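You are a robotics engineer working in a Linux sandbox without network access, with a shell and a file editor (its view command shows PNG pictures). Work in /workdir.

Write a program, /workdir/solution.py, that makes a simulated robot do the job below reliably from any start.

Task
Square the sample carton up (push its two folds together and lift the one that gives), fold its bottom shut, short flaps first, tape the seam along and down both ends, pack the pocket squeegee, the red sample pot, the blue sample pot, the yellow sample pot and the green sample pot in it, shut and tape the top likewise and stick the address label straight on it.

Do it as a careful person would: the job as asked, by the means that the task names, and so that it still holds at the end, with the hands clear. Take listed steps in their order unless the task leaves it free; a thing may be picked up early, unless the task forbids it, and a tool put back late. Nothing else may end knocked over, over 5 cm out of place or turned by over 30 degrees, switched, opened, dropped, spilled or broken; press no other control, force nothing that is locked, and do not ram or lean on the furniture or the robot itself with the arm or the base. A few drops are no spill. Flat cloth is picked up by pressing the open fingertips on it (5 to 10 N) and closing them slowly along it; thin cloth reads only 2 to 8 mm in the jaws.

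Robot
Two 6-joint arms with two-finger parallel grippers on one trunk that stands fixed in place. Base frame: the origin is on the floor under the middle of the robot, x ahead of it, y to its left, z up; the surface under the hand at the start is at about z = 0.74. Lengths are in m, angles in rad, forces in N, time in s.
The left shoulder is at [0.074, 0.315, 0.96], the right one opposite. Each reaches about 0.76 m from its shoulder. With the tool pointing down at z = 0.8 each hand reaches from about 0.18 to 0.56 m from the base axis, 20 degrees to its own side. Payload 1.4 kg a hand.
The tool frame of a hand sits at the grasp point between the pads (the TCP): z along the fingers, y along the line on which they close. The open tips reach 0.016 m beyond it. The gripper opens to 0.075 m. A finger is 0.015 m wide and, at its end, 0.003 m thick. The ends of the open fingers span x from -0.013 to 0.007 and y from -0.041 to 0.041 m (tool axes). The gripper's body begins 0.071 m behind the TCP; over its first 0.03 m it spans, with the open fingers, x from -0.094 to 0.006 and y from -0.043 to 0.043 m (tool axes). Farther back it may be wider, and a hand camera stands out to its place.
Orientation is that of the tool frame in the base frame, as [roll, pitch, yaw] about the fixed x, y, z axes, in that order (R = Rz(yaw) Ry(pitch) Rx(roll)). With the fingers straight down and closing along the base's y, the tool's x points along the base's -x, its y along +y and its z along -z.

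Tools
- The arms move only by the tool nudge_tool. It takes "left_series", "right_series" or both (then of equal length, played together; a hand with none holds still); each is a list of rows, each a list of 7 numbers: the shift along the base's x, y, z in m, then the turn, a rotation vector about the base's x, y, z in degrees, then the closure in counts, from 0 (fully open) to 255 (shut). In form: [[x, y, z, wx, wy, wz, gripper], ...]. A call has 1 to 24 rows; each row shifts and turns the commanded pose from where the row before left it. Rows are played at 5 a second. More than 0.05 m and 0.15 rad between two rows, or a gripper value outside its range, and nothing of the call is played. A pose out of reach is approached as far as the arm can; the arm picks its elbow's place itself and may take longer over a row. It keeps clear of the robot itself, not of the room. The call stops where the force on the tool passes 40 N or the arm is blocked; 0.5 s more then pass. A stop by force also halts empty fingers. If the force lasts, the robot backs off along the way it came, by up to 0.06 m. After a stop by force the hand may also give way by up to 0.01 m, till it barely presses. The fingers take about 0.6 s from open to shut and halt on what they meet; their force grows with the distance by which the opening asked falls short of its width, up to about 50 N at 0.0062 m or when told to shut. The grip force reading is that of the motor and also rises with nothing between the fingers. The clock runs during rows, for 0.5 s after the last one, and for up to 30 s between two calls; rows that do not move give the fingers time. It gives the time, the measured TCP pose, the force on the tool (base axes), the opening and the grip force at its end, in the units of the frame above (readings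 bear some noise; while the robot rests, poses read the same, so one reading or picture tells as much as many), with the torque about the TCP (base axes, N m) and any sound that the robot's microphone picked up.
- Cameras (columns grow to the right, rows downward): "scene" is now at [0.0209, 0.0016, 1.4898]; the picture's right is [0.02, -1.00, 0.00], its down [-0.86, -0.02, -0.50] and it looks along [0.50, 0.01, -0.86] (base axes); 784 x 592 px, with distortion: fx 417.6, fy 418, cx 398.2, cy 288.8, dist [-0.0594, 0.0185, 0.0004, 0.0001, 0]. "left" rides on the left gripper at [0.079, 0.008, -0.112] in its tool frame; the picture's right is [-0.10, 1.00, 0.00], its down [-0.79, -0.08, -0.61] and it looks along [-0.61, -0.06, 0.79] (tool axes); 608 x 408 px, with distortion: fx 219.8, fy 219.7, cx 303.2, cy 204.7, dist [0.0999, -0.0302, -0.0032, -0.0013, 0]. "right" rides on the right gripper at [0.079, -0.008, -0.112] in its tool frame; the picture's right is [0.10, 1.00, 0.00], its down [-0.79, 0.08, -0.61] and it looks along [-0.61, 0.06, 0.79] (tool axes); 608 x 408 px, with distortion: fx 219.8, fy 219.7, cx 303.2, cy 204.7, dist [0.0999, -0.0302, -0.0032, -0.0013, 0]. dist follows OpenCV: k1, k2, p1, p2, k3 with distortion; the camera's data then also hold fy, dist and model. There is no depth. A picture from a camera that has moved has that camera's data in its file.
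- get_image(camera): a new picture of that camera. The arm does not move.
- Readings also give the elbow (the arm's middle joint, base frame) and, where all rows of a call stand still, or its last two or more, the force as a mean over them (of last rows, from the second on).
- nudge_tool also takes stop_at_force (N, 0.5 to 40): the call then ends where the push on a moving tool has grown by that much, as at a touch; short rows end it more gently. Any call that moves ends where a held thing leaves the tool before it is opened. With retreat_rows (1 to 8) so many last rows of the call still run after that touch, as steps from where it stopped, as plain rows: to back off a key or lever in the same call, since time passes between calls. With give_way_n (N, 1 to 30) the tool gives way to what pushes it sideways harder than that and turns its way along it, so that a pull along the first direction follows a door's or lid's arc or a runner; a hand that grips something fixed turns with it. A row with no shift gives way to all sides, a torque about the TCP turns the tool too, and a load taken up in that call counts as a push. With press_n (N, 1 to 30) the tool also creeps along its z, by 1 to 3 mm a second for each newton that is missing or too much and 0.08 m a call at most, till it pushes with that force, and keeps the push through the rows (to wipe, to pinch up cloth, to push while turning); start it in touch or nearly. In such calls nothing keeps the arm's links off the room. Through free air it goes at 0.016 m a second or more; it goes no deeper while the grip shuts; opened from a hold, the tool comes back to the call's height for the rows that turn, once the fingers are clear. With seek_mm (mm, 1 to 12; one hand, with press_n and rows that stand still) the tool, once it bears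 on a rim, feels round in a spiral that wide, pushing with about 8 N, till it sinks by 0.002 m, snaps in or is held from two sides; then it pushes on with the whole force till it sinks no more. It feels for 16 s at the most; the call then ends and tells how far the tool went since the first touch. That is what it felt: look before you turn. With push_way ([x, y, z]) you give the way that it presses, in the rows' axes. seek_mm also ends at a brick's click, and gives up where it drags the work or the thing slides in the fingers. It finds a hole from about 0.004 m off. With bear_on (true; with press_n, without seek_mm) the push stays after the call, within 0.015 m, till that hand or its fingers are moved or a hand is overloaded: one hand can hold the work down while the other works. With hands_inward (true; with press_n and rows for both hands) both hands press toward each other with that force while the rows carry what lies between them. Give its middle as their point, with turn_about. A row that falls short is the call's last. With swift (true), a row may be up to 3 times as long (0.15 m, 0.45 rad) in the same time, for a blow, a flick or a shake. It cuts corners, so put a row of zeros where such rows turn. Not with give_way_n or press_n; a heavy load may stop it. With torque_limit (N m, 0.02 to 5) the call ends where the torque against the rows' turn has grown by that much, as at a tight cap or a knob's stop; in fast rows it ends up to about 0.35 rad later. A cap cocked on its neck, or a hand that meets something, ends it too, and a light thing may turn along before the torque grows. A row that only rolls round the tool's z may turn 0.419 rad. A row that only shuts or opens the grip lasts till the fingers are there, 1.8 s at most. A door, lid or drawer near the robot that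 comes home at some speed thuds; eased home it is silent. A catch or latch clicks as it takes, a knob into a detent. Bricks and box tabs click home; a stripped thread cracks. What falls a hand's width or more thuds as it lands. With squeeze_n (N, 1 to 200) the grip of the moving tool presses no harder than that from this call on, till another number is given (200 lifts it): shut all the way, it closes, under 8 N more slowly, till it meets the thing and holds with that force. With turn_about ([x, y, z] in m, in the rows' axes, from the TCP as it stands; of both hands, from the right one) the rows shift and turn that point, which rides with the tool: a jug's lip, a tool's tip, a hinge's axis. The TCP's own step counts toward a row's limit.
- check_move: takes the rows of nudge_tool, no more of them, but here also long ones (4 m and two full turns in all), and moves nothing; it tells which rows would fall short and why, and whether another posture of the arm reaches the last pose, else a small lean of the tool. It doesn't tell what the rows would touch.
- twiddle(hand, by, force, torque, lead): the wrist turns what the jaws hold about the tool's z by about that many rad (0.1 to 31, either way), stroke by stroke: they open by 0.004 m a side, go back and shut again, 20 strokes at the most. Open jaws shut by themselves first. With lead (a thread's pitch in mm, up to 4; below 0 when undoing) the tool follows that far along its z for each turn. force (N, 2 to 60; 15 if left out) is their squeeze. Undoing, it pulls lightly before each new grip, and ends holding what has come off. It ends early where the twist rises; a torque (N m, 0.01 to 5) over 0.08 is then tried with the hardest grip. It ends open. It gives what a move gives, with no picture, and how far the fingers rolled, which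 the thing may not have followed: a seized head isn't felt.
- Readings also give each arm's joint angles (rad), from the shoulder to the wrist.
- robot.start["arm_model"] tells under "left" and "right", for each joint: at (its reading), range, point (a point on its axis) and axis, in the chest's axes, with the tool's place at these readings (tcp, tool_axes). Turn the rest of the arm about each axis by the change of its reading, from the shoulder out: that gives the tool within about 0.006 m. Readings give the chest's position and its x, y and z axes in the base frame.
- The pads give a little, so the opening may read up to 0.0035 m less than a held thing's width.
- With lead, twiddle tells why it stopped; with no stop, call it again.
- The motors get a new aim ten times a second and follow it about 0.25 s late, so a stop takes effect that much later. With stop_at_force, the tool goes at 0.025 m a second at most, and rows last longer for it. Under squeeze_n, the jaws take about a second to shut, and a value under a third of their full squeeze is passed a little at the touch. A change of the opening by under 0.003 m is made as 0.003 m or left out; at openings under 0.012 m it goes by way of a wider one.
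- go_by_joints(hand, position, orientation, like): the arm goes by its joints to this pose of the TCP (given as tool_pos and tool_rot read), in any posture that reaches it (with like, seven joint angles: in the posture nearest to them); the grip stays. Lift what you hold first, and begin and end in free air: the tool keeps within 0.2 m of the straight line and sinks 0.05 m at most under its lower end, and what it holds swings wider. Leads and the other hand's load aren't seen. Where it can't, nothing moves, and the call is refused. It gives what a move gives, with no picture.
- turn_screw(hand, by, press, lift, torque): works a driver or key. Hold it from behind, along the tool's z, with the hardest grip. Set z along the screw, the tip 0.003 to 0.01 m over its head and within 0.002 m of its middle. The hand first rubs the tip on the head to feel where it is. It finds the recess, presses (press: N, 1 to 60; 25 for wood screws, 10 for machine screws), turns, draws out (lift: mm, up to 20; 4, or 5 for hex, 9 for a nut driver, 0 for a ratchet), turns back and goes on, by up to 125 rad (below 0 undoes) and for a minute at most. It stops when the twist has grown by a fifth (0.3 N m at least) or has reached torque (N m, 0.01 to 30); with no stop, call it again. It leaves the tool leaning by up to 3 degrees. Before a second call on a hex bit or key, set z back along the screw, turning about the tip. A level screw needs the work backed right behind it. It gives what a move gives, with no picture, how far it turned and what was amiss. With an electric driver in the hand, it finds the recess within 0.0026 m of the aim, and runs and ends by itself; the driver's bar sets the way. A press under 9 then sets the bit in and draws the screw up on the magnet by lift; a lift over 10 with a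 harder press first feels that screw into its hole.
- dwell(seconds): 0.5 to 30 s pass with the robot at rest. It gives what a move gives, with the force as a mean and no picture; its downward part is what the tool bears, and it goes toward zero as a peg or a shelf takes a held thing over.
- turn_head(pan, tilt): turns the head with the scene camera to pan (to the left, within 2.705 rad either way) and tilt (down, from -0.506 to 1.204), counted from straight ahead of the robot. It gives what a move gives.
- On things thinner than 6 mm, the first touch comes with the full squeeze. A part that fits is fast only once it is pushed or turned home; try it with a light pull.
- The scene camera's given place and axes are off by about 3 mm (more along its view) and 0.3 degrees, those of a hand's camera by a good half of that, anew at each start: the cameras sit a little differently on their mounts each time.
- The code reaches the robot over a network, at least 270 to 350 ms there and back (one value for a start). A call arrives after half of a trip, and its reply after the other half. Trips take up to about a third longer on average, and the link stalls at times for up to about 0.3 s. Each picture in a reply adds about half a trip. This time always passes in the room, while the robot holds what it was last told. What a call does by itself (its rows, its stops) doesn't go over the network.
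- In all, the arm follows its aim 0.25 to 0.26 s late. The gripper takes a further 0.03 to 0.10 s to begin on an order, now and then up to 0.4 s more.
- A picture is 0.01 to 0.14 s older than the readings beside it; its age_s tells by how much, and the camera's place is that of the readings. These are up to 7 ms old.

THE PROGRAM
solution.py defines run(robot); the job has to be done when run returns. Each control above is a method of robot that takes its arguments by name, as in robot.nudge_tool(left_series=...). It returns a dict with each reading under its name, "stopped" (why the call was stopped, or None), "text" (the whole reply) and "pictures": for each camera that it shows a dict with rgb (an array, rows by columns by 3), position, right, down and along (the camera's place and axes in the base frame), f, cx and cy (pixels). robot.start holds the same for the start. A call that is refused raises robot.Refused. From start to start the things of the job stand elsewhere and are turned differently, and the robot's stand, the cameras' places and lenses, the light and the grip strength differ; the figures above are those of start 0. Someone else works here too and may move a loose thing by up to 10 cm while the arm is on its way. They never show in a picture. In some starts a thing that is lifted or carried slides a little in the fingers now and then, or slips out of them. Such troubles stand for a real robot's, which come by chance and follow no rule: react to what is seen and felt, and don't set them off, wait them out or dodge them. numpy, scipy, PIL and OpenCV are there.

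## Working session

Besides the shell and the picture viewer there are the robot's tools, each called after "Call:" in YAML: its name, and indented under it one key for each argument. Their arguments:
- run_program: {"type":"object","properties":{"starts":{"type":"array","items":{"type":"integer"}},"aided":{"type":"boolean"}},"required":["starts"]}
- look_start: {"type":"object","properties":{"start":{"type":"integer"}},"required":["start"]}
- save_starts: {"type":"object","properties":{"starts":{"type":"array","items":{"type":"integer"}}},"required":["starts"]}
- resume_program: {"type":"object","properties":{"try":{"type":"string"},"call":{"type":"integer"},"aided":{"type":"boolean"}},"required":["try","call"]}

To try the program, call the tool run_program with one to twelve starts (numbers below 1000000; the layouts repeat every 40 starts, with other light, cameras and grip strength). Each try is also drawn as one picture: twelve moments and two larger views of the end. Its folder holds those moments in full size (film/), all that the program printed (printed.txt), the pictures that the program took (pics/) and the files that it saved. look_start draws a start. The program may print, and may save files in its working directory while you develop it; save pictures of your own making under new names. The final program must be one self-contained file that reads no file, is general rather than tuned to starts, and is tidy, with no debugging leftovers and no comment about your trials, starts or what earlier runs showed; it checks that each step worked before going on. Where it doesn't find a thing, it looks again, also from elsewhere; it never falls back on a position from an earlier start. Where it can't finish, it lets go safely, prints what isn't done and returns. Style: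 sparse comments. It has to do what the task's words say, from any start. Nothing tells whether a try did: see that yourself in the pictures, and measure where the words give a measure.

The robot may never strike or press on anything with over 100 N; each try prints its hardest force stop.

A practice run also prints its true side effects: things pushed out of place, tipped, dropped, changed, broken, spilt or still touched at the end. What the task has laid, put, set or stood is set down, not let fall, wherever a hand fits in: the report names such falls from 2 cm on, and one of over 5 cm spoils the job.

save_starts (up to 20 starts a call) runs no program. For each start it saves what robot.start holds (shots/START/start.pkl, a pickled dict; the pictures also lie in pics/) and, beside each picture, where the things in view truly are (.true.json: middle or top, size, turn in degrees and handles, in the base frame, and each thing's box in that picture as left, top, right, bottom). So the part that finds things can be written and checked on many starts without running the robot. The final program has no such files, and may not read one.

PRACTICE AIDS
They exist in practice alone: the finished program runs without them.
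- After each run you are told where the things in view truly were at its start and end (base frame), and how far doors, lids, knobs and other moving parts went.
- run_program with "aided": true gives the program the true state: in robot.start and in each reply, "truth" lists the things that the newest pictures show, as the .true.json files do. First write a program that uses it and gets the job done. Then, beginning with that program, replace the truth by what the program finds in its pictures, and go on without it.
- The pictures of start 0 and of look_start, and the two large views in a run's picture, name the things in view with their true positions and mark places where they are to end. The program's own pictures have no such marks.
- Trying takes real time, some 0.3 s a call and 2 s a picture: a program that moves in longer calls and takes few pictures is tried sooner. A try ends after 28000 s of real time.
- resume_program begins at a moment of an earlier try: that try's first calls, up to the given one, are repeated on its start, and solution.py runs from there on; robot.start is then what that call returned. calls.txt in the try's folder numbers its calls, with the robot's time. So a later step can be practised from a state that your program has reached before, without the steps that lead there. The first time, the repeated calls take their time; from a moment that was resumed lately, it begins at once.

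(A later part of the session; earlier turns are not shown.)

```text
truly, at the end (base frame, m): sample carton middle [0.404, -0.106, 0.742], turned -71.0 degrees; pocket squeegee middle [0.518, 0.208, 0.755], turned 92.0 degrees; sample carton inside top [0.362, -0.121, 0.819], turned -71.0 degrees; red sample pot middle [0.438, 0.167, 0.765], turned 77.0 degrees; blue sample pot middle [0.44, 0.253, 0.765], turned 86.0 degrees; yellow sample pot middle [0.353, 0.169, 0.765], turned 95.0 degrees; green sample pot middle [0.355, 0.255, 0.765], turned 104.0 degrees; address label middle [0.587, -0.379, 0.815], turned -94.0 degrees; red tape gun middle [0.518, -0.549, 0.769], turned -1.0 degrees; sample carton back bottom flap middle [0.368, -0.277, 0.751], turned to 0.5 degrees (shut 90.0, open 0.0); sample carton back wall middle [0.452, -0.248, 0.751], turned to 178.0 degrees (shut 90.0, open 0.0); goods tray middle [0.439, 0.21, 0.746], turned 89.0 degrees; label feeder middle [0.613, -0.381, 0.777], turned -94.0 degrees
truly, parts that move: sample carton left bottom flap turns from 90 (shut) to 0 (open) degrees: 0 at the start, 0 to 0 on the way, 0 at the end; sample carton front bottom flap turns from 90 (shut) to 0 (open) degrees: 0 at the start, 0 to 0 on the way, 0 at the end; sample carton back bottom flap turns from 90 (shut) to 0 (open) degrees: 0 at the start, 0 to 0.5 on the way, 0.5 at the end; sample carton left wall turns from 90 (shut) to 0 (open) degrees: 2 at the start, 2 to 2 on the way, 2 at the end; sample carton back wall turns from 90 (shut) to 0 (open) degrees: 178 at the start, 178 to 178 on the way, 178 at the end; sample carton left top flap turns from 90 (shut) to 0 (open) degrees: 0 at the start, 0 to 0 on the way, 0 at the end; sample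 carton front top flap turns from 90 (shut) to 0 (open) degrees: 0 at the start, 0 to 0 on the way, 0 at the end; sample carton back top flap turns from 90 (shut) to 0 (open) degrees: 0 at the start, 0 to 0 on the way, 0 at the end

start 47: the program ran to its end; ended at 954 s after 472 calls; force stops 2, the hardest at 43 N; side effects: none; picture: runs/070_start47/film.png
truly, at the start (base frame, m): sample carton middle [0.489, 0.037, 0.742], turned -79.0 degrees; pocket squeegee middle [0.443, 0.408, 0.755], turned 150.0 degrees; sample carton inside top [0.445, 0.028, 0.818], turned -79.0 degrees; red sample pot middle [0.437, 0.318, 0.765], turned 135.0 degrees; blue sample pot middle [0.364, 0.364, 0.765], turned 144.0 degrees; yellow sample pot middle [0.391, 0.247, 0.765], turned 153.0 degrees; green sample pot middle [0.319, 0.293, 0.765], turned 162.0 degrees; address label middle [0.584, -0.3, 0.815], turned -90.0 degrees; sample carton front bottom flap middle [0.402, 0.02, 0.742], turned to 0.0 degrees (shut 90.0, open 0.0); sample carton left bottom flap middle [0.4, 0.051, 0.748], turned to 0.0 degrees (shut 90.0, open 0.0); goods tray middle [0.401, 0.341, 0.746], turned 147.0 degrees; sample carton back bottom flap middle [0.429, -0.127, 0.751], turned to 0.0 degrees (shut 90.0, open 0.0); sample carton left wall middle [0.483, 0.066, 0.748], turned to 2.0 degrees (shut 90.0, open 0.0); sample carton back wall middle [0.517, -0.111, 0.751], turned to 178.0 degrees (shut 90.0, open 0.0); sample carton left top flap middle [0.567, 0.082, 0.748], turned to 0.0 degrees (shut 90.0, open 0.0); sample carton front top flap middle [0.576, 0.053, 0.742], turned to 0.0 degrees (shut 90.0, open 0.0)
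truly, at the end (base frame, m): sample carton middle [0.392, -0.042, 0.742], turned -66.0 degrees; pocket squeegee middle [0.443, 0.408, 0.755], turned 150.0 degrees; sample carton inside top [0.351, -0.061, 0.819], turned -66.0 degrees; red sample pot middle [0.437, 0.318, 0.765], turned 135.0 degrees; blue sample pot middle [0.364, 0.364, 0.765], turned 144.0 degrees; yellow sample pot middle [0.391, 0.247, 0.765], turned 153.0 degrees; green sample pot middle [0.319, 0.293, 0.765], turned 162.0 degrees; address label middle [0.598, -0.329, 0.815], turned -62.0 degrees; red tape gun middle [0.442, -0.45, 0.769], turned 12.0 degrees; goods tray middle [0.401, 0.341, 0.746], turned 147.0 degrees; sample carton right bottom flap middle [0.388, -0.241, 0.744], turned to -0.1 degrees (shut 90.0, open 0.0); sample carton back bottom flap middle [0.372, -0.215, 0.751], turned to 0.5 degrees (shut 90.0, open 0.0); sample carton right wall middle [0.465, -0.207, 0.744], turned to 2.0 degrees (shut 90.0, open 0.0)
truly, parts that move: sample carton front bottom flap turns from 90 (shut) to 0 (open) degrees: 0 at the start, 0 to 0 on the way, 0 at the end; sample carton left bottom flap turns from 90 (shut) to 0 (open) degrees: 0 at the start, 0 to 0 on the way, 0 at the end; sample carton back bottom flap turns from 90 (shut) to 0 (open) degrees: 0 at the start, 0 to 0.5 on the way, 0.5 at the end; sample carton left wall turns from 90 (shut) to 0 (open) degrees: 2 at the start, 2 to 2 on the way, 2 at the end; sample carton back wall turns from 90 (shut) to 0 (open) degrees: 178 at the start, 178 to 178 on the way, 178 at the end; sample carton left top flap turns from 90 (shut) to 0 (open) degrees: 0 at the start, 0 to 0 on the way, 0 at the end; sample carton front top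 flap turns from 90 (shut) to 0 (open) degrees: 0 at the start, 0 to 0 on the way, 0 at the end; sample carton back top flap turns from 90 (shut) to 0 (open) degrees: 0 at the start, 0 to 0 on the way, 0 at the end

start 49: the program ran to its end; ended at 1414 s after 606 calls; force stops 0; side effects: sample red was dropped, not set down; picture: runs/070_start49/film.png
truly, at the start (base frame, m): sample carton middle [0.478, -0.06, 0.742], turned -109.0 degrees; pocket squeegee middle [0.514, 0.322, 0.755], turned -101.0 degrees; sample carton inside top [0.436, -0.045, 0.818], turned -109.0 degrees; red sample pot middle [0.601, 0.344, 0.765], turned -116.0 degrees; blue sample pot middle [0.58, 0.261, 0.765], turned -107.0 degrees; yellow sample pot middle [0.684, 0.324, 0.765], turned -98.0 degrees; green sample pot middle [0.663, 0.24, 0.765], turned -89.0 degrees; address label middle [0.588, -0.367, 0.815], turned -100.0 degrees; sample carton back bottom flap middle [0.345, -0.172, 0.751], turned to 0.0 degrees (shut 90.0, open 0.0); sample carton front bottom flap middle [0.394, -0.03, 0.742], turned to 0.0 degrees (shut 90.0, open 0.0); sample carton left bottom flap middle [0.408, -0.003, 0.748], turned to 0.0 degrees (shut 90.0, open 0.0); sample carton back wall middle [0.428, -0.201, 0.751], turned to 178.0 degrees (shut 90.0, open 0.0); sample carton left wall middle [0.488, -0.031, 0.748], turned to 2.0 degrees (shut 90.0, open 0.0); sample carton back top flap middle [0.512, -0.231, 0.751], turned to 0.0 degrees (shut 90.0, open 0.0); sample carton left top flap middle [0.568, -0.06, 0.748], turned to 0.0 degrees (shut 90.0, open 0.0); sample carton front top flap middle [0.562, -0.089, 0.742], turned to 0.0 degrees (shut 90.0, open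 0.0)
truly, at the end (base frame, m): sample carton middle [0.455, -0.007, 0.792], turned -77.0 degrees; pocket squeegee middle [0.376, -0.014, 0.757], turned -64.0 degrees; red sample pot middle [0.474, 0.048, 0.766], turned -54.0 degrees; blue sample pot middle [0.581, 0.262, 0.765], turned -108.0 degrees; yellow sample pot middle [0.685, 0.324, 0.765], turned -99.0 degrees; green sample pot middle [0.663, 0.241, 0.765], turned -90.0 degrees; address label middle [0.588, -0.367, 0.815], turned -100.0 degrees; red tape gun middle [0.537, -0.564, 0.769], turned 26.0 degrees; sample carton right top flap middle [0.409, -0.145, 0.875], turned to -20.8 degrees (shut 90.0, open 0.0); label feeder middle [0.614, -0.372, 0.777], turned -100.0 degrees; sample carton left top flap middle [0.351, 0.091, 0.874], turned to -25.3 degrees (shut 90.0, open 0.0)
truly, parts that move: sample carton back bottom flap turns from 90 (shut) to 0 (open) degrees: 0 at the start, -1.5 to 90.4 on the way, 90.2 at the end; sample carton front bottom flap turns from 90 (shut) to 0 (open) degrees: 0 at the start, -1.5 to 90.4 on the way, 90.1 at the end; sample carton left bottom flap turns from 90 (shut) to 0 (open) degrees: 0 at the start, 0 to 150.2 on the way, 89.9 at the end; sample carton back wall turns from 90 (shut) to 0 (open) degrees: 178 at the start, 45 to 178 on the way, 92.6 at the end; sample carton left wall turns from 90 (shut) to 0 (open) degrees: 2 at the start, 2 to 135 on the way, 87.4 at the end; sample carton back top flap turns from 90 (shut) to 0 (open) degrees: 0 at the start, -0.5 to 3.7 on the way, 1.2 at the end; sample carton left top flap turns from 90 (shut) to 0 (open) degrees: 0 at the start, -50.8 to 0.8 on the way, -25.3 at the end; sample carton front top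 flap turns from 90 (shut) to 0 (open) degrees: 0 at the start, -1.7 to 2 on the way, 1.5 at the end

start 50: the program ran to its end; ended at 2414 s after 971 calls; force stops 0; side effects: none; picture: runs/070_start50/film.png
truly, at the start (base frame, m): sample carton middle [0.452, 0.03, 0.742], turned -93.0 degrees; pocket squeegee middle [0.637, 0.424, 0.755], turned 161.0 degrees; sample carton inside top [0.408, 0.032, 0.818], turned -93.0 degrees; red sample pot middle [0.647, 0.335, 0.765], turned 146.0 degrees; blue sample pot middle [0.567, 0.368, 0.765], turned 155.0 degrees; yellow sample pot middle [0.614, 0.256, 0.765], turned 164.0 degrees; green sample pot middle [0.535, 0.289, 0.765], turned 173.0 degrees; address label middle [0.634, -0.35, 0.815], turned -90.0 degrees; sample carton back bottom flap middle [0.355, -0.115, 0.751], turned to 0.0 degrees (shut 90.0, open 0.0); sample carton front bottom flap middle [0.363, 0.035, 0.742], turned to 0.0 degrees (shut 90.0, open 0.0); sample carton left bottom flap middle [0.369, 0.065, 0.748], turned to 0.0 degrees (shut 90.0, open 0.0); sample carton back wall middle [0.444, -0.12, 0.751], turned to 178.0 degrees (shut 90.0, open 0.0); sample carton left wall middle [0.454, 0.06, 0.748], turned to 2.0 degrees (shut 90.0, open 0.0); sample carton back top flap middle [0.532, -0.125, 0.751], turned to 0.0 degrees (shut 90.0, open 0.0); sample carton left top flap middle [0.539, 0.055, 0.748], turned to 0.0 degrees (shut 90.0, open 0.0); sample carton front top flap middle [0.541, 0.025, 0.742], turned to 0.0 degrees (shut 90.0, open 0.0)
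truly, at the end (base frame, m): sample carton middle [0.356, -0.234, 0.866], turned -56.0 degrees; pocket squeegee middle [0.637, 0.424, 0.755], turned 161.0 degrees; sample carton inside top [0.42, -0.191, 0.911], turned -56.0 degrees; red sample pot middle [0.647, 0.335, 0.765], turned 146.0 degrees; blue sample pot middle [0.567, 0.368, 0.765], turned 155.0 degrees; yellow sample pot middle [0.614, 0.256, 0.765], turned 164.0 degrees; green sample pot middle [0.535, 0.289, 0.765], turned 173.0 degrees; address label middle [0.634, -0.35, 0.815], turned -90.0 degrees; sample carton front bottom flap middle [0.356, -0.235, 0.955], turned to -1.3 degrees (shut 90.0, open 0.0); red tape gun middle [0.49, -0.522, 0.769], turned 15.0 degrees; sample carton right bottom flap middle [0.462, -0.25, 0.913], turned to 90.8 degrees (shut 90.0, open 0.0); sample carton right wall middle [0.482, -0.282, 0.866], turned to 87.4 degrees (shut 90.0, open 0.0); sample carton front top flap middle [0.36, -0.232, 0.778], turned to 6.1 degrees (shut 90.0, open 0.0); sample carton right top flap middle [0.481, -0.282, 0.781], turned to 1.2 degrees (shut 90.0, open 0.0); sample carton left bottom flap middle [0.382, -0.138, 0.913], turned to 90.3 degrees (shut 90.0, open 0.0); sample carton back bottom flap middle [0.471, -0.165, 0.95], turned to 31.3 degrees (shut 90.0, open 0.0)
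truly, parts that move: sample carton back bottom flap turns from 90 (shut) to 0 (open) degrees: 0 at the start, 0 to 56 on the way, 31.3 at the end; sample carton front bottom flap turns from 90 (shut) to 0 (open) degrees: 0 at the start, -6.6 to 8.1 on the way, -1.3 at the end; sample carton left bottom flap turns from 90 (shut) to 0 (open) degrees: 0 at the start, 0 to 150.1 on the way, 90.3 at the end; sample carton back wall turns from 90 (shut) to 0 (open) degrees: 178 at the start, 45 to 178 on the way, 92.6 at the end; sample carton left wall turns from 90 (shut) to 0 (open) degrees: 2 at the start, 2 to 135 on the way, 87.4 at the end; sample carton back top flap turns from 90 (shut) to 0 (open) degrees: 0 at the start, -1.7 to 1.7 on the way, -1.2 at the end; sample carton left top flap turns from 90 (shut) to 0 (open) degrees: 0 at the start, 0 to 2.9 on the way, 1.4 at the end; sample carton front top flap turns from 90 (shut) to 0 (open) degrees: 0 at the start, 0 to 16.6 on the way, 6.1 at the end

start 51: the program ran to its end; ended at 1918 s after 836 calls; force stops 0; side effects: none; picture: runs/070_start51/film.png
truly, at the start (base frame, m): sample carton middle [0.424, -0.067, 0.742], turned -86.0 degrees; pocket squeegee middle [0.343, 0.228, 0.755], turned -27.0 degrees; sample carton inside top [0.379, -0.07, 0.818], turned -86.0 degrees; red sample pot middle [0.346, 0.318, 0.765], turned -42.0 degrees; blue sample pot middle [0.42, 0.274, 0.765], turned -33.0 degrees; yellow sample pot middle [0.389, 0.391, 0.765], turned -24.0 degrees; green sample pot middle [0.463, 0.348, 0.765], turned -15.0 degrees; address label middle [0.524, -0.379, 0.815], turned -88.0 degrees; sample carton right bottom flap middle [0.351, -0.252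, 0.744], turned to -0.0 degrees (shut 90.0, open 0.0); goods tray middle [0.383, 0.296, 0.746], turned -30.0 degrees; sample carton back bottom flap middle [0.345, -0.222, 0.751], turned to 0.0 degrees (shut 90.0, open 0.0); red tape gun middle [0.466, -0.545, 0.769], turned 7.0 degrees; sample carton right wall middle [0.436, -0.246, 0.744], turned to 2.0 degrees (shut 90.0, open 0.0); sample carton back wall middle [0.434, -0.216, 0.751], turned to 178.0 degrees (shut 90.0, open 0.0); label feeder middle [0.55, -0.378, 0.777], turned -88.0 degrees; sample carton back top flap middle [0.522, -0.21, 0.751], turned to 0.0 degrees (shut 90.0, open 0.0)
truly, at the end (base frame, m): sample carton middle [0.487, -0.059, 0.792], turned -92.0 degrees; address label middle [0.382, -0.056, 0.845], turned -2.0 degrees; red tape gun middle [0.477, -0.552, 0.769], turned 23.0 degrees; goods tray middle [0.383, 0.296, 0.746], turned -30.0 degrees; label feeder middle [0.55, -0.378, 0.777], turned -88.0 degrees; sample carton right wall middle [0.407, -0.167, 0.792], turned to 87.5 degrees (shut 90.0, open 0.0); sample carton right top flap middle [0.406, -0.128, 0.839], turned to 89.9 degrees (shut 90.0, open 0.0)
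truly, parts that move: sample carton right bottom flap turns from 90 (shut) to 0 (open) degrees: -0 at the start, -0 to 151.1 on the way, 89.7 at the end; sample carton back bottom flap turns from 90 (shut) to 0 (open) degrees: 0 at the start, 0 to 90.4 on the way, 90.2 at the end; sample carton right wall turns from 90 (shut) to 0 (open) degrees: 2 at the start, 2 to 135 on the way, 87.5 at the end; sample carton back wall turns from 90 (shut) to 0 (open) degrees: 178 at the start, 45 to 178 on the way, 92.5 at the end; sample carton back top flap turns from 90 (shut) to 0 (open) degrees: 0 at the start, -1.1 to 90.3 on the way, 90.2 at the end; sample carton left wall turns from 90 (shut) to 0 (open) degrees: 2 at the start, 2 to 135 on the way, 87.5 at the end; sample carton left bottom flap turns from 90 (shut) to 0 (open) degrees: 0 at the start, 0 to 151.2 on the way, 89.7 at the end; sample carton front bottom flap turns from 90 (shut) to 0 (open) degrees: 0 at the start, 0 to 90.4 on the way, 90 at the end

start 53: the program ran to its end; ended at 2022 s after 862 calls; force stops 0; side effects: none; picture: runs/070_start53/film.png
truly, at the start (base frame, m): pocket squeegee middle [0.393, 0.201, 0.755], turned -85.0 degrees; sample carton inside top [0.305, -0.09, 0.818], turned -91.0 degrees; red sample pot middle [0.471, 0.246, 0.765], turned -100.0 degrees; blue sample pot middle [0.473, 0.16, 0.765], turned -91.0 degrees; yellow sample pot middle [0.556, 0.249, 0.765], turned -82.0 degrees; green sample pot middle [0.558, 0.163, 0.765], turned -73.0 degrees; address label middle [0.43, -0.466, 0.815], turned -110.0 degrees; sample carton back bottom flap middle [0.258, -0.238, 0.751], turned to 0.0 degrees (shut 90.0, open 0.0); sample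 carton front bottom flap middle [0.261, -0.089, 0.742], turned to 0.0 degrees (shut 90.0, open 0.0); sample carton back wall middle [0.347, -0.24, 0.751], turned to 178.0 degrees (shut 90.0, open 0.0); sample carton left bottom flap middle [0.266, -0.059, 0.748], turned to 0.0 degrees (shut 90.0, open 0.0); sample carton left wall middle [0.351, -0.06, 0.748], turned to 2.0 degrees (shut 90.0, open 0.0); sample carton back top flap middle [0.435, -0.242, 0.751], turned to 0.0 degrees (shut 90.0, open 0.0); sample carton left top flap middle [0.436, -0.062, 0.748], turned to 0.0 degrees (shut 90.0, open 0.0); sample carton front top flap middle [0.439, -0.092, 0.742], turned to 0.0 degrees (shut 90.0, open 0.0); leaflet middle [0.652, -0.136, 0.873], turned -86.0 degrees
truly, at the end (base frame, m): sample carton middle [0.489, -0.06, 0.792], turned -93.0 degrees; address label middle [0.389, -0.059, 0.845], turned -5.0 degrees; red tape gun middle [0.376, -0.639, 0.769], turned 1.0 degrees; label feeder middle [0.449, -0.475, 0.777], turned -107.0 degrees; sample carton right wall middle [0.406, -0.166, 0.792], turned to 87.5 degrees (shut 90.0, open 0.0); sample carton right top flap middle [0.406, -0.128, 0.839], turned to 89.9 degrees (shut 90.0, open 0.0); goods tray middle [0.472, 0.203, 0.746], turned -88.0 degrees
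truly, parts that move: sample carton back bottom flap turns from 90 (shut) to 0 (open) degrees: 0 at the start, 0 to 90.5 on the way, 90.2 at the end; sample carton front bottom flap turns from 90 (shut) to 0 (open) degrees: 0 at the start, 0 to 90.4 on the way, 90 at the end; sample carton back wall turns from 90 (shut) to 0 (open) degrees: 178 at the start, 45 to 178 on the way, 92.5 at the end; sample carton left bottom flap turns from 90 (shut) to 0 (open) degrees: 0 at the start, 0 to 151 on the way, 89.7 at the end; sample carton left wall turns from 90 (shut) to 0 (open) degrees: 2 at the start, 2 to 135 on the way, 87.5 at the end; sample carton back top flap turns from 90 (shut) to 0 (open) degrees: 0 at the start, -1.8 to 90.4 on the way, 90.2 at the end; sample carton left top flap turns from 90 (shut) to 0 (open) degrees: 0 at the start, -48.8 to 151.1 on the way, 91.7 at the end; sample carton front top flap turns from 90 (shut) to 0 (open) degrees: 0 at the start, 0 to 90.4 on the way, 90.2 at the end

start 54: the program ran to its end; ended at 1804 s after 812 calls; force stops 0; side effects: none; picture: runs/070_start54/film.png
truly, at the start (base frame, m): sample carton middle [0.467, -0.148, 0.742], turned -75.0 degrees; pocket squeegee middle [0.433, 0.227, 0.755], turned -126.0 degrees; sample carton inside top [0.424, -0.159, 0.818], turned -75.0 degrees; red sample pot middle [0.521, 0.212, 0.765], turned -141.0 degrees; blue sample pot middle [0.468, 0.145, 0.765], turned -132.0 degrees; yellow sample pot middle [0.588, 0.159, 0.765], turned -123.0 degrees; green sample pot middle [0.534, 0.091, 0.765], turned -114.0 degrees; address label middle [0.585, -0.486, 0.815], turned -74.0 degrees; sample carton left bottom flap middle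 [0.378, -0.14, 0.748], turned to 0.0 degrees (shut 90.0, open 0.0); sample carton front bottom flap middle [0.382, -0.17, 0.742], turned to 0.0 degrees (shut 90.0, open 0.0); sample carton left wall middle [0.46, -0.118, 0.748], turned to 2.0 degrees (shut 90.0, open 0.0); sample carton back bottom flap middle [0.42, -0.315, 0.751], turned to 0.0 degrees (shut 90.0, open 0.0); sample carton back wall middle [0.506, -0.292, 0.751], turned to 178.0 degrees (shut 90.0, open 0.0); sample carton left top flap middle [0.542, -0.097, 0.748], turned to 0.0 degrees (shut 90.0, open 0.0); sample carton front top flap middle [0.553, -0.125, 0.742], turned to 0.0 degrees (shut 90.0, open 0.0); sample carton back top flap middle [0.592, -0.27, 0.751], turned to 0.0 degrees (shut 90.0, open 0.0)
truly, at the end (base frame, m): sample carton middle [0.488, -0.064, 0.792], turned -93.0 degrees; address label middle [0.378, -0.066, 0.845], turned -3.0 degrees; red tape gun middle [0.488, -0.643, 0.769], turned 15.0 degrees; label feeder middle [0.61, -0.478, 0.777], turned -74.0 degrees; sample carton right wall middle [0.406, -0.17, 0.792], turned to 87.5 degrees (shut 90.0, open 0.0); sample carton right top flap middle [0.406, -0.132, 0.839], turned to 89.9 degrees (shut 90.0, open 0.0)
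truly, parts that move: sample carton left bottom flap turns from 90 (shut) to 0 (open) degrees: 0 at the start, 0 to 148.7 on the way, 89.7 at the end; sample carton front bottom flap turns from 90 (shut) to 0 (open) degrees: 0 at the start, 0 to 90.3 on the way, 90 at the end; sample carton left wall turns from 90 (shut) to 0 (open) degrees: 2 at the start, 2 to 135 on the way, 87.5 at the end; sample carton back bottom flap turns from 90 (shut) to 0 (open) degrees: 0 at the start, 0 to 90.3 on the way, 90.2 at the end; sample carton back wall turns from 90 (shut) to 0 (open) degrees: 178 at the start, 45 to 178 on the way, 92.5 at the end; sample carton left top flap turns from 90 (shut) to 0 (open) degrees: 0 at the start, -48.8 to 149.8 on the way, 90.9 at the end; sample carton front top flap turns from 90 (shut) to 0 (open) degrees: 0 at the start, -1.8 to 90.4 on the way, 90.2 at the end; sample carton back top flap turns from 90 (shut) to 0 (open) degrees: 0 at the start, -1.4 to 90.3 on the way, 90.2 at the end

start 55: the program ran to its end; ended at 1096 s after 474 calls; force stops 0; side effects: none; picture: runs/070_start55/film.png
truly, at the start (base frame, m): sample carton middle [0.43, -0.096, 0.742], turned -76.0 degrees; pocket squeegee middle [0.379, 0.1, 0.755], turned 17.0 degrees; sample carton inside top [0.387, -0.107, 0.818], turned -76.0 degrees; red sample pot middle [0.319, 0.166, 0.765], turned 2.0 degrees; blue sample pot middle [0.402, 0.187, 0.765], turned 11.0 degrees; yellow sample pot middle [0.298, 0.249, 0.765], turned 20.0 degrees; green sample pot middle [0.382, 0.269, 0.765], turned 29.0 degrees; address label middle [0.498, -0.423, 0.815], turned -93.0 degrees; sample carton left bottom flap middle [0.341, -0.087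, 0.748], turned to 0.0 degrees (shut 90.0, open 0.0); sample carton front bottom flap middle [0.344, -0.117, 0.742], turned to 0.0 degrees (shut 90.0, open 0.0); goods tray middle [0.36, 0.177, 0.746], turned 14.0 degrees; sample carton left wall middle [0.423, -0.067, 0.748], turned to 2.0 degrees (shut 90.0, open 0.0); sample carton back bottom flap middle [0.38, -0.263, 0.751], turned to 0.0 degrees (shut 90.0, open 0.0); sample carton back wall middle [0.466, -0.242, 0.751], turned to 178.0 degrees (shut 90.0, open 0.0); sample carton left top flap middle [0.506, -0.047, 0.748], turned to 0.0 degrees (shut 90.0, open 0.0); sample carton front top flap middle [0.517, -0.075, 0.742], turned to 0.0 degrees (shut 90.0, open 0.0)
truly, at the end (base frame, m): sample carton middle [0.303, -0.297, 0.866], turned -51.0 degrees; pocket squeegee middle [0.379, 0.1, 0.755], turned 17.0 degrees; sample carton inside top [0.362, -0.248, 0.911], turned -51.0 degrees; red sample pot middle [0.319, 0.166, 0.765], turned 2.0 degrees; blue sample pot middle [0.402, 0.187, 0.765], turned 11.0 degrees; yellow sample pot middle [0.298, 0.249, 0.765], turned 20.0 degrees; green sample pot middle [0.382, 0.269, 0.765], turned 29.0 degrees; address label middle [0.498, -0.423, 0.815], turned -93.0 degrees; sample carton front bottom flap middle [0.332, -0.273, 0.917], turned to 90.3 degrees (shut 90.0, open 0.0); sample carton right bottom flap middle [0.409, -0.303, 0.912], turned to 92.4 degrees (shut 90.0, open 0.0); sample carton right wall middle [0.432, -0.334, 0.866], turned to 87.4 degrees (shut 90.0, open 0.0); red tape gun middle [0.405, -0.628, 0.769], turned 20.0 degrees; sample carton front top flap middle [0.305, -0.295, 0.778], turned to 4.4 degrees (shut 90.0, open 0.0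); sample carton right top flap middle [0.431, -0.333, 0.781], turned to 1.1 degrees (shut 90.0, open 0.0); sample carton back bottom flap middle [0.396, -0.229, 0.917], turned to 90.4 degrees (shut 90.0, open 0.0); sample carton left bottom flap middle [0.32, -0.199, 0.913], turned to 90.7 degrees (shut 90.0, open 0.0)
truly, parts that move: sample carton left bottom flap turns from 90 (shut) to 0 (open) degrees: 0 at the start, 0 to 150.1 on the way, 90.7 at the end; sample carton front bottom flap turns from 90 (shut) to 0 (open) degrees: 0 at the start, -0.2 to 90.4 on the way, 90.3 at the end; sample carton left wall turns from 90 (shut) to 0 (open) degrees: 2 at the start, 2 to 135 on the way, 87.4 at the end; sample carton back bottom flap turns from 90 (shut) to 0 (open) degrees: 0 at the start, 0 to 90.4 on the way, 90.4 at the end; sample carton back wall turns from 90 (shut) to 0 (open) degrees: 178 at the start, 45 to 178 on the way, 92.6 at the end; sample carton left top flap turns from 90 (shut) to 0 (open) degrees: 0 at the start, 0 to 0.9 on the way, 0.8 at the end; sample carton front top flap turns from 90 (shut) to 0 (open) degrees: 0 at the start, 0 to 16.1 on the way, 4.4 at the end; sample carton back top flap turns from 90 (shut) to 0 (open) degrees: 0 at the start, -1.8 to 3.7 on the way, 0.3 at the end

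start 57: the program ran to its end; ended at 2009 s after 904 calls; force stops 0; side effects: none; picture: runs/070_start57/film.png
truly, at the start (base frame, m): sample carton middle [0.484, 0.081, 0.742], turned -108.0 degrees; pocket squeegee middle [0.69, 0.421, 0.755], turned 134.0 degrees; sample carton inside top [0.441, 0.094, 0.818], turned -108.0 degrees; red sample pot middle [0.658, 0.337, 0.765], turned 119.0 degrees; blue sample pot middle [0.602, 0.402, 0.765], turned 128.0 degrees; yellow sample pot middle [0.593, 0.281, 0.765], turned 137.0 degrees; green sample pot middle [0.537, 0.347, 0.765], turned 146.0 degrees; address label middle [0.634, -0.3, 0.815], turned -90.0 degrees; sample carton back bottom flap middle [0.353, -0.035, 0.751], turned to 0.0 degrees (shut 90.0, open 0.0); sample carton back wall middle [0.438, -0.062, 0.751], turned to 178.0 degrees (shut 90.0, open 0.0); sample carton front bottom flap middle [0.399, 0.108, 0.742], turned to 0.0 degrees (shut 90.0, open 0.0); sample carton left bottom flap middle [0.412, 0.135, 0.748], turned to 0.0 degrees (shut 90.0, open 0.0); sample carton left wall middle [0.493, 0.109, 0.748], turned to 2.0 degrees (shut 90.0, open 0.0); sample carton back top flap middle [0.523, -0.089, 0.751], turned to 0.0 degrees (shut 90.0, open 0.0); sample carton front top flap middle [0.568, 0.054, 0.742], turned to 0.0 degrees (shut 90.0, open 0.0); sample carton left top flap middle [0.574, 0.084, 0.748], turned to 0.0 degrees (shut 90.0, open 0.0)
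truly, at the end (base frame, m): sample carton middle [0.484, -0.059, 0.792], turned -92.0 degrees; yellow sample pot middle [0.451, -0.136, 0.768], turned 62.0 degrees; green sample pot middle [0.38, -0.132, 0.768], turned 35.0 degrees; address label middle [0.382, -0.06, 0.845], turned -1.0 degrees; red tape gun middle [0.497, -0.473, 0.769], turned 28.0 degrees; sample carton right wall middle [0.404, -0.166, 0.792], turned to 87.5 degrees (shut 90.0, open 0.0); sample carton right top flap middle [0.403, -0.128, 0.839], turned to 89.9 degrees (shut 90.0, open 0.0)
truly, parts that move: sample carton back bottom flap turns from 90 (shut) to 0 (open) degrees: 0 at the start, -0.1 to 90.4 on the way, 90.1 at the end; sample carton back wall turns from 90 (shut) to 0 (open) degrees: 178 at the start, 45 to 178 on the way, 92.5 at the end; sample carton front bottom flap turns from 90 (shut) to 0 (open) degrees: 0 at the start, -0.1 to 90.4 on the way, 90 at the end; sample carton left bottom flap turns from 90 (shut) to 0 (open) degrees: 0 at the start, 0 to 149.5 on the way, 89.7 at the end; sample carton left wall turns from 90 (shut) to 0 (open) degrees: 2 at the start, 2 to 135 on the way, 87.5 at the end; sample carton back top flap turns from 90 (shut) to 0 (open) degrees: 0 at the start, -1 to 90.4 on the way, 90.3 at the end; sample carton front top flap turns from 90 (shut) to 0 (open) degrees: 0 at the start, -0.3 to 90.4 on the way, 90.2 at the end; sample carton left top flap turns from 90 (shut) to 0 (open) degrees: 0 at the start, -50.3 to 151.2 on the way, 91.8 at the end
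```

```bash
cd /workdir/dev; ls; wc -l *.py | tail -50
```

```text
arms.py
both.py
build.sh
c1.py
cam.py
dbg.py
dv.py
f1.py
f10.py
f11.py
f12.py
f13.py
f14.py
f15.py
f16.py
f2.py
f3.py
f4.pkl
f4.py
f5.py
f6.py
f7.py
f8.py
f9.py
find.py
g1.py
g10.py
g11.py
g12.py
g13.py
g14.py
g2.py
g3.py
g4.py
g5.py
g6.py
g7.py
g8.py
g9.py
h1.py
job.py
k1.py
k2.py
k3.py
k4.py
k5.py
kin.py
lay.py
lg.sh
mont.py
old
ov.py
p1.py
p2.py
p3.py
p4.py
p5.py
p6.py
pack.py
parts.txt
poses.py
r
room.py
see.py
show.sh
st.py
sub.py
tr.sh
x1.py
x2.py
zoom.py
    15 f2.py
    28 f3.py
     8 f4.py
     8 f5.py
    12 f6.py
    11 f7.py
     5 f8.py
    10 f9.py
   360 find.py
    18 g1.py
     8 g10.py
     7 g11.py
     9 g12.py
     6 g13.py
     9 g14.py
    27 g2.py
    27 g3.py
    10 g4.py
    13 g5.py
     8 g6.py
    26 g7.py
    31 g8.py
    14 g9.py
    14 h1.py
   665 job.py
    12 k1.py
    16 k2.py
    22 k3.py
    13 k4.py
    10 k5.py
   105 kin.py
    11 lay.py
    23 mont.py
     9 ov.py
    32 p1.py
    22 p2.py
    18 p3.py
     9 p4.py
    10 p5.py
    12 p6.py
   328 pack.py
   196 poses.py
   184 room.py
   247 see.py
    17 st.py
     2 sub.py
    11 x1.py
    21 x2.py
    10 zoom.py
  3303 total
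```

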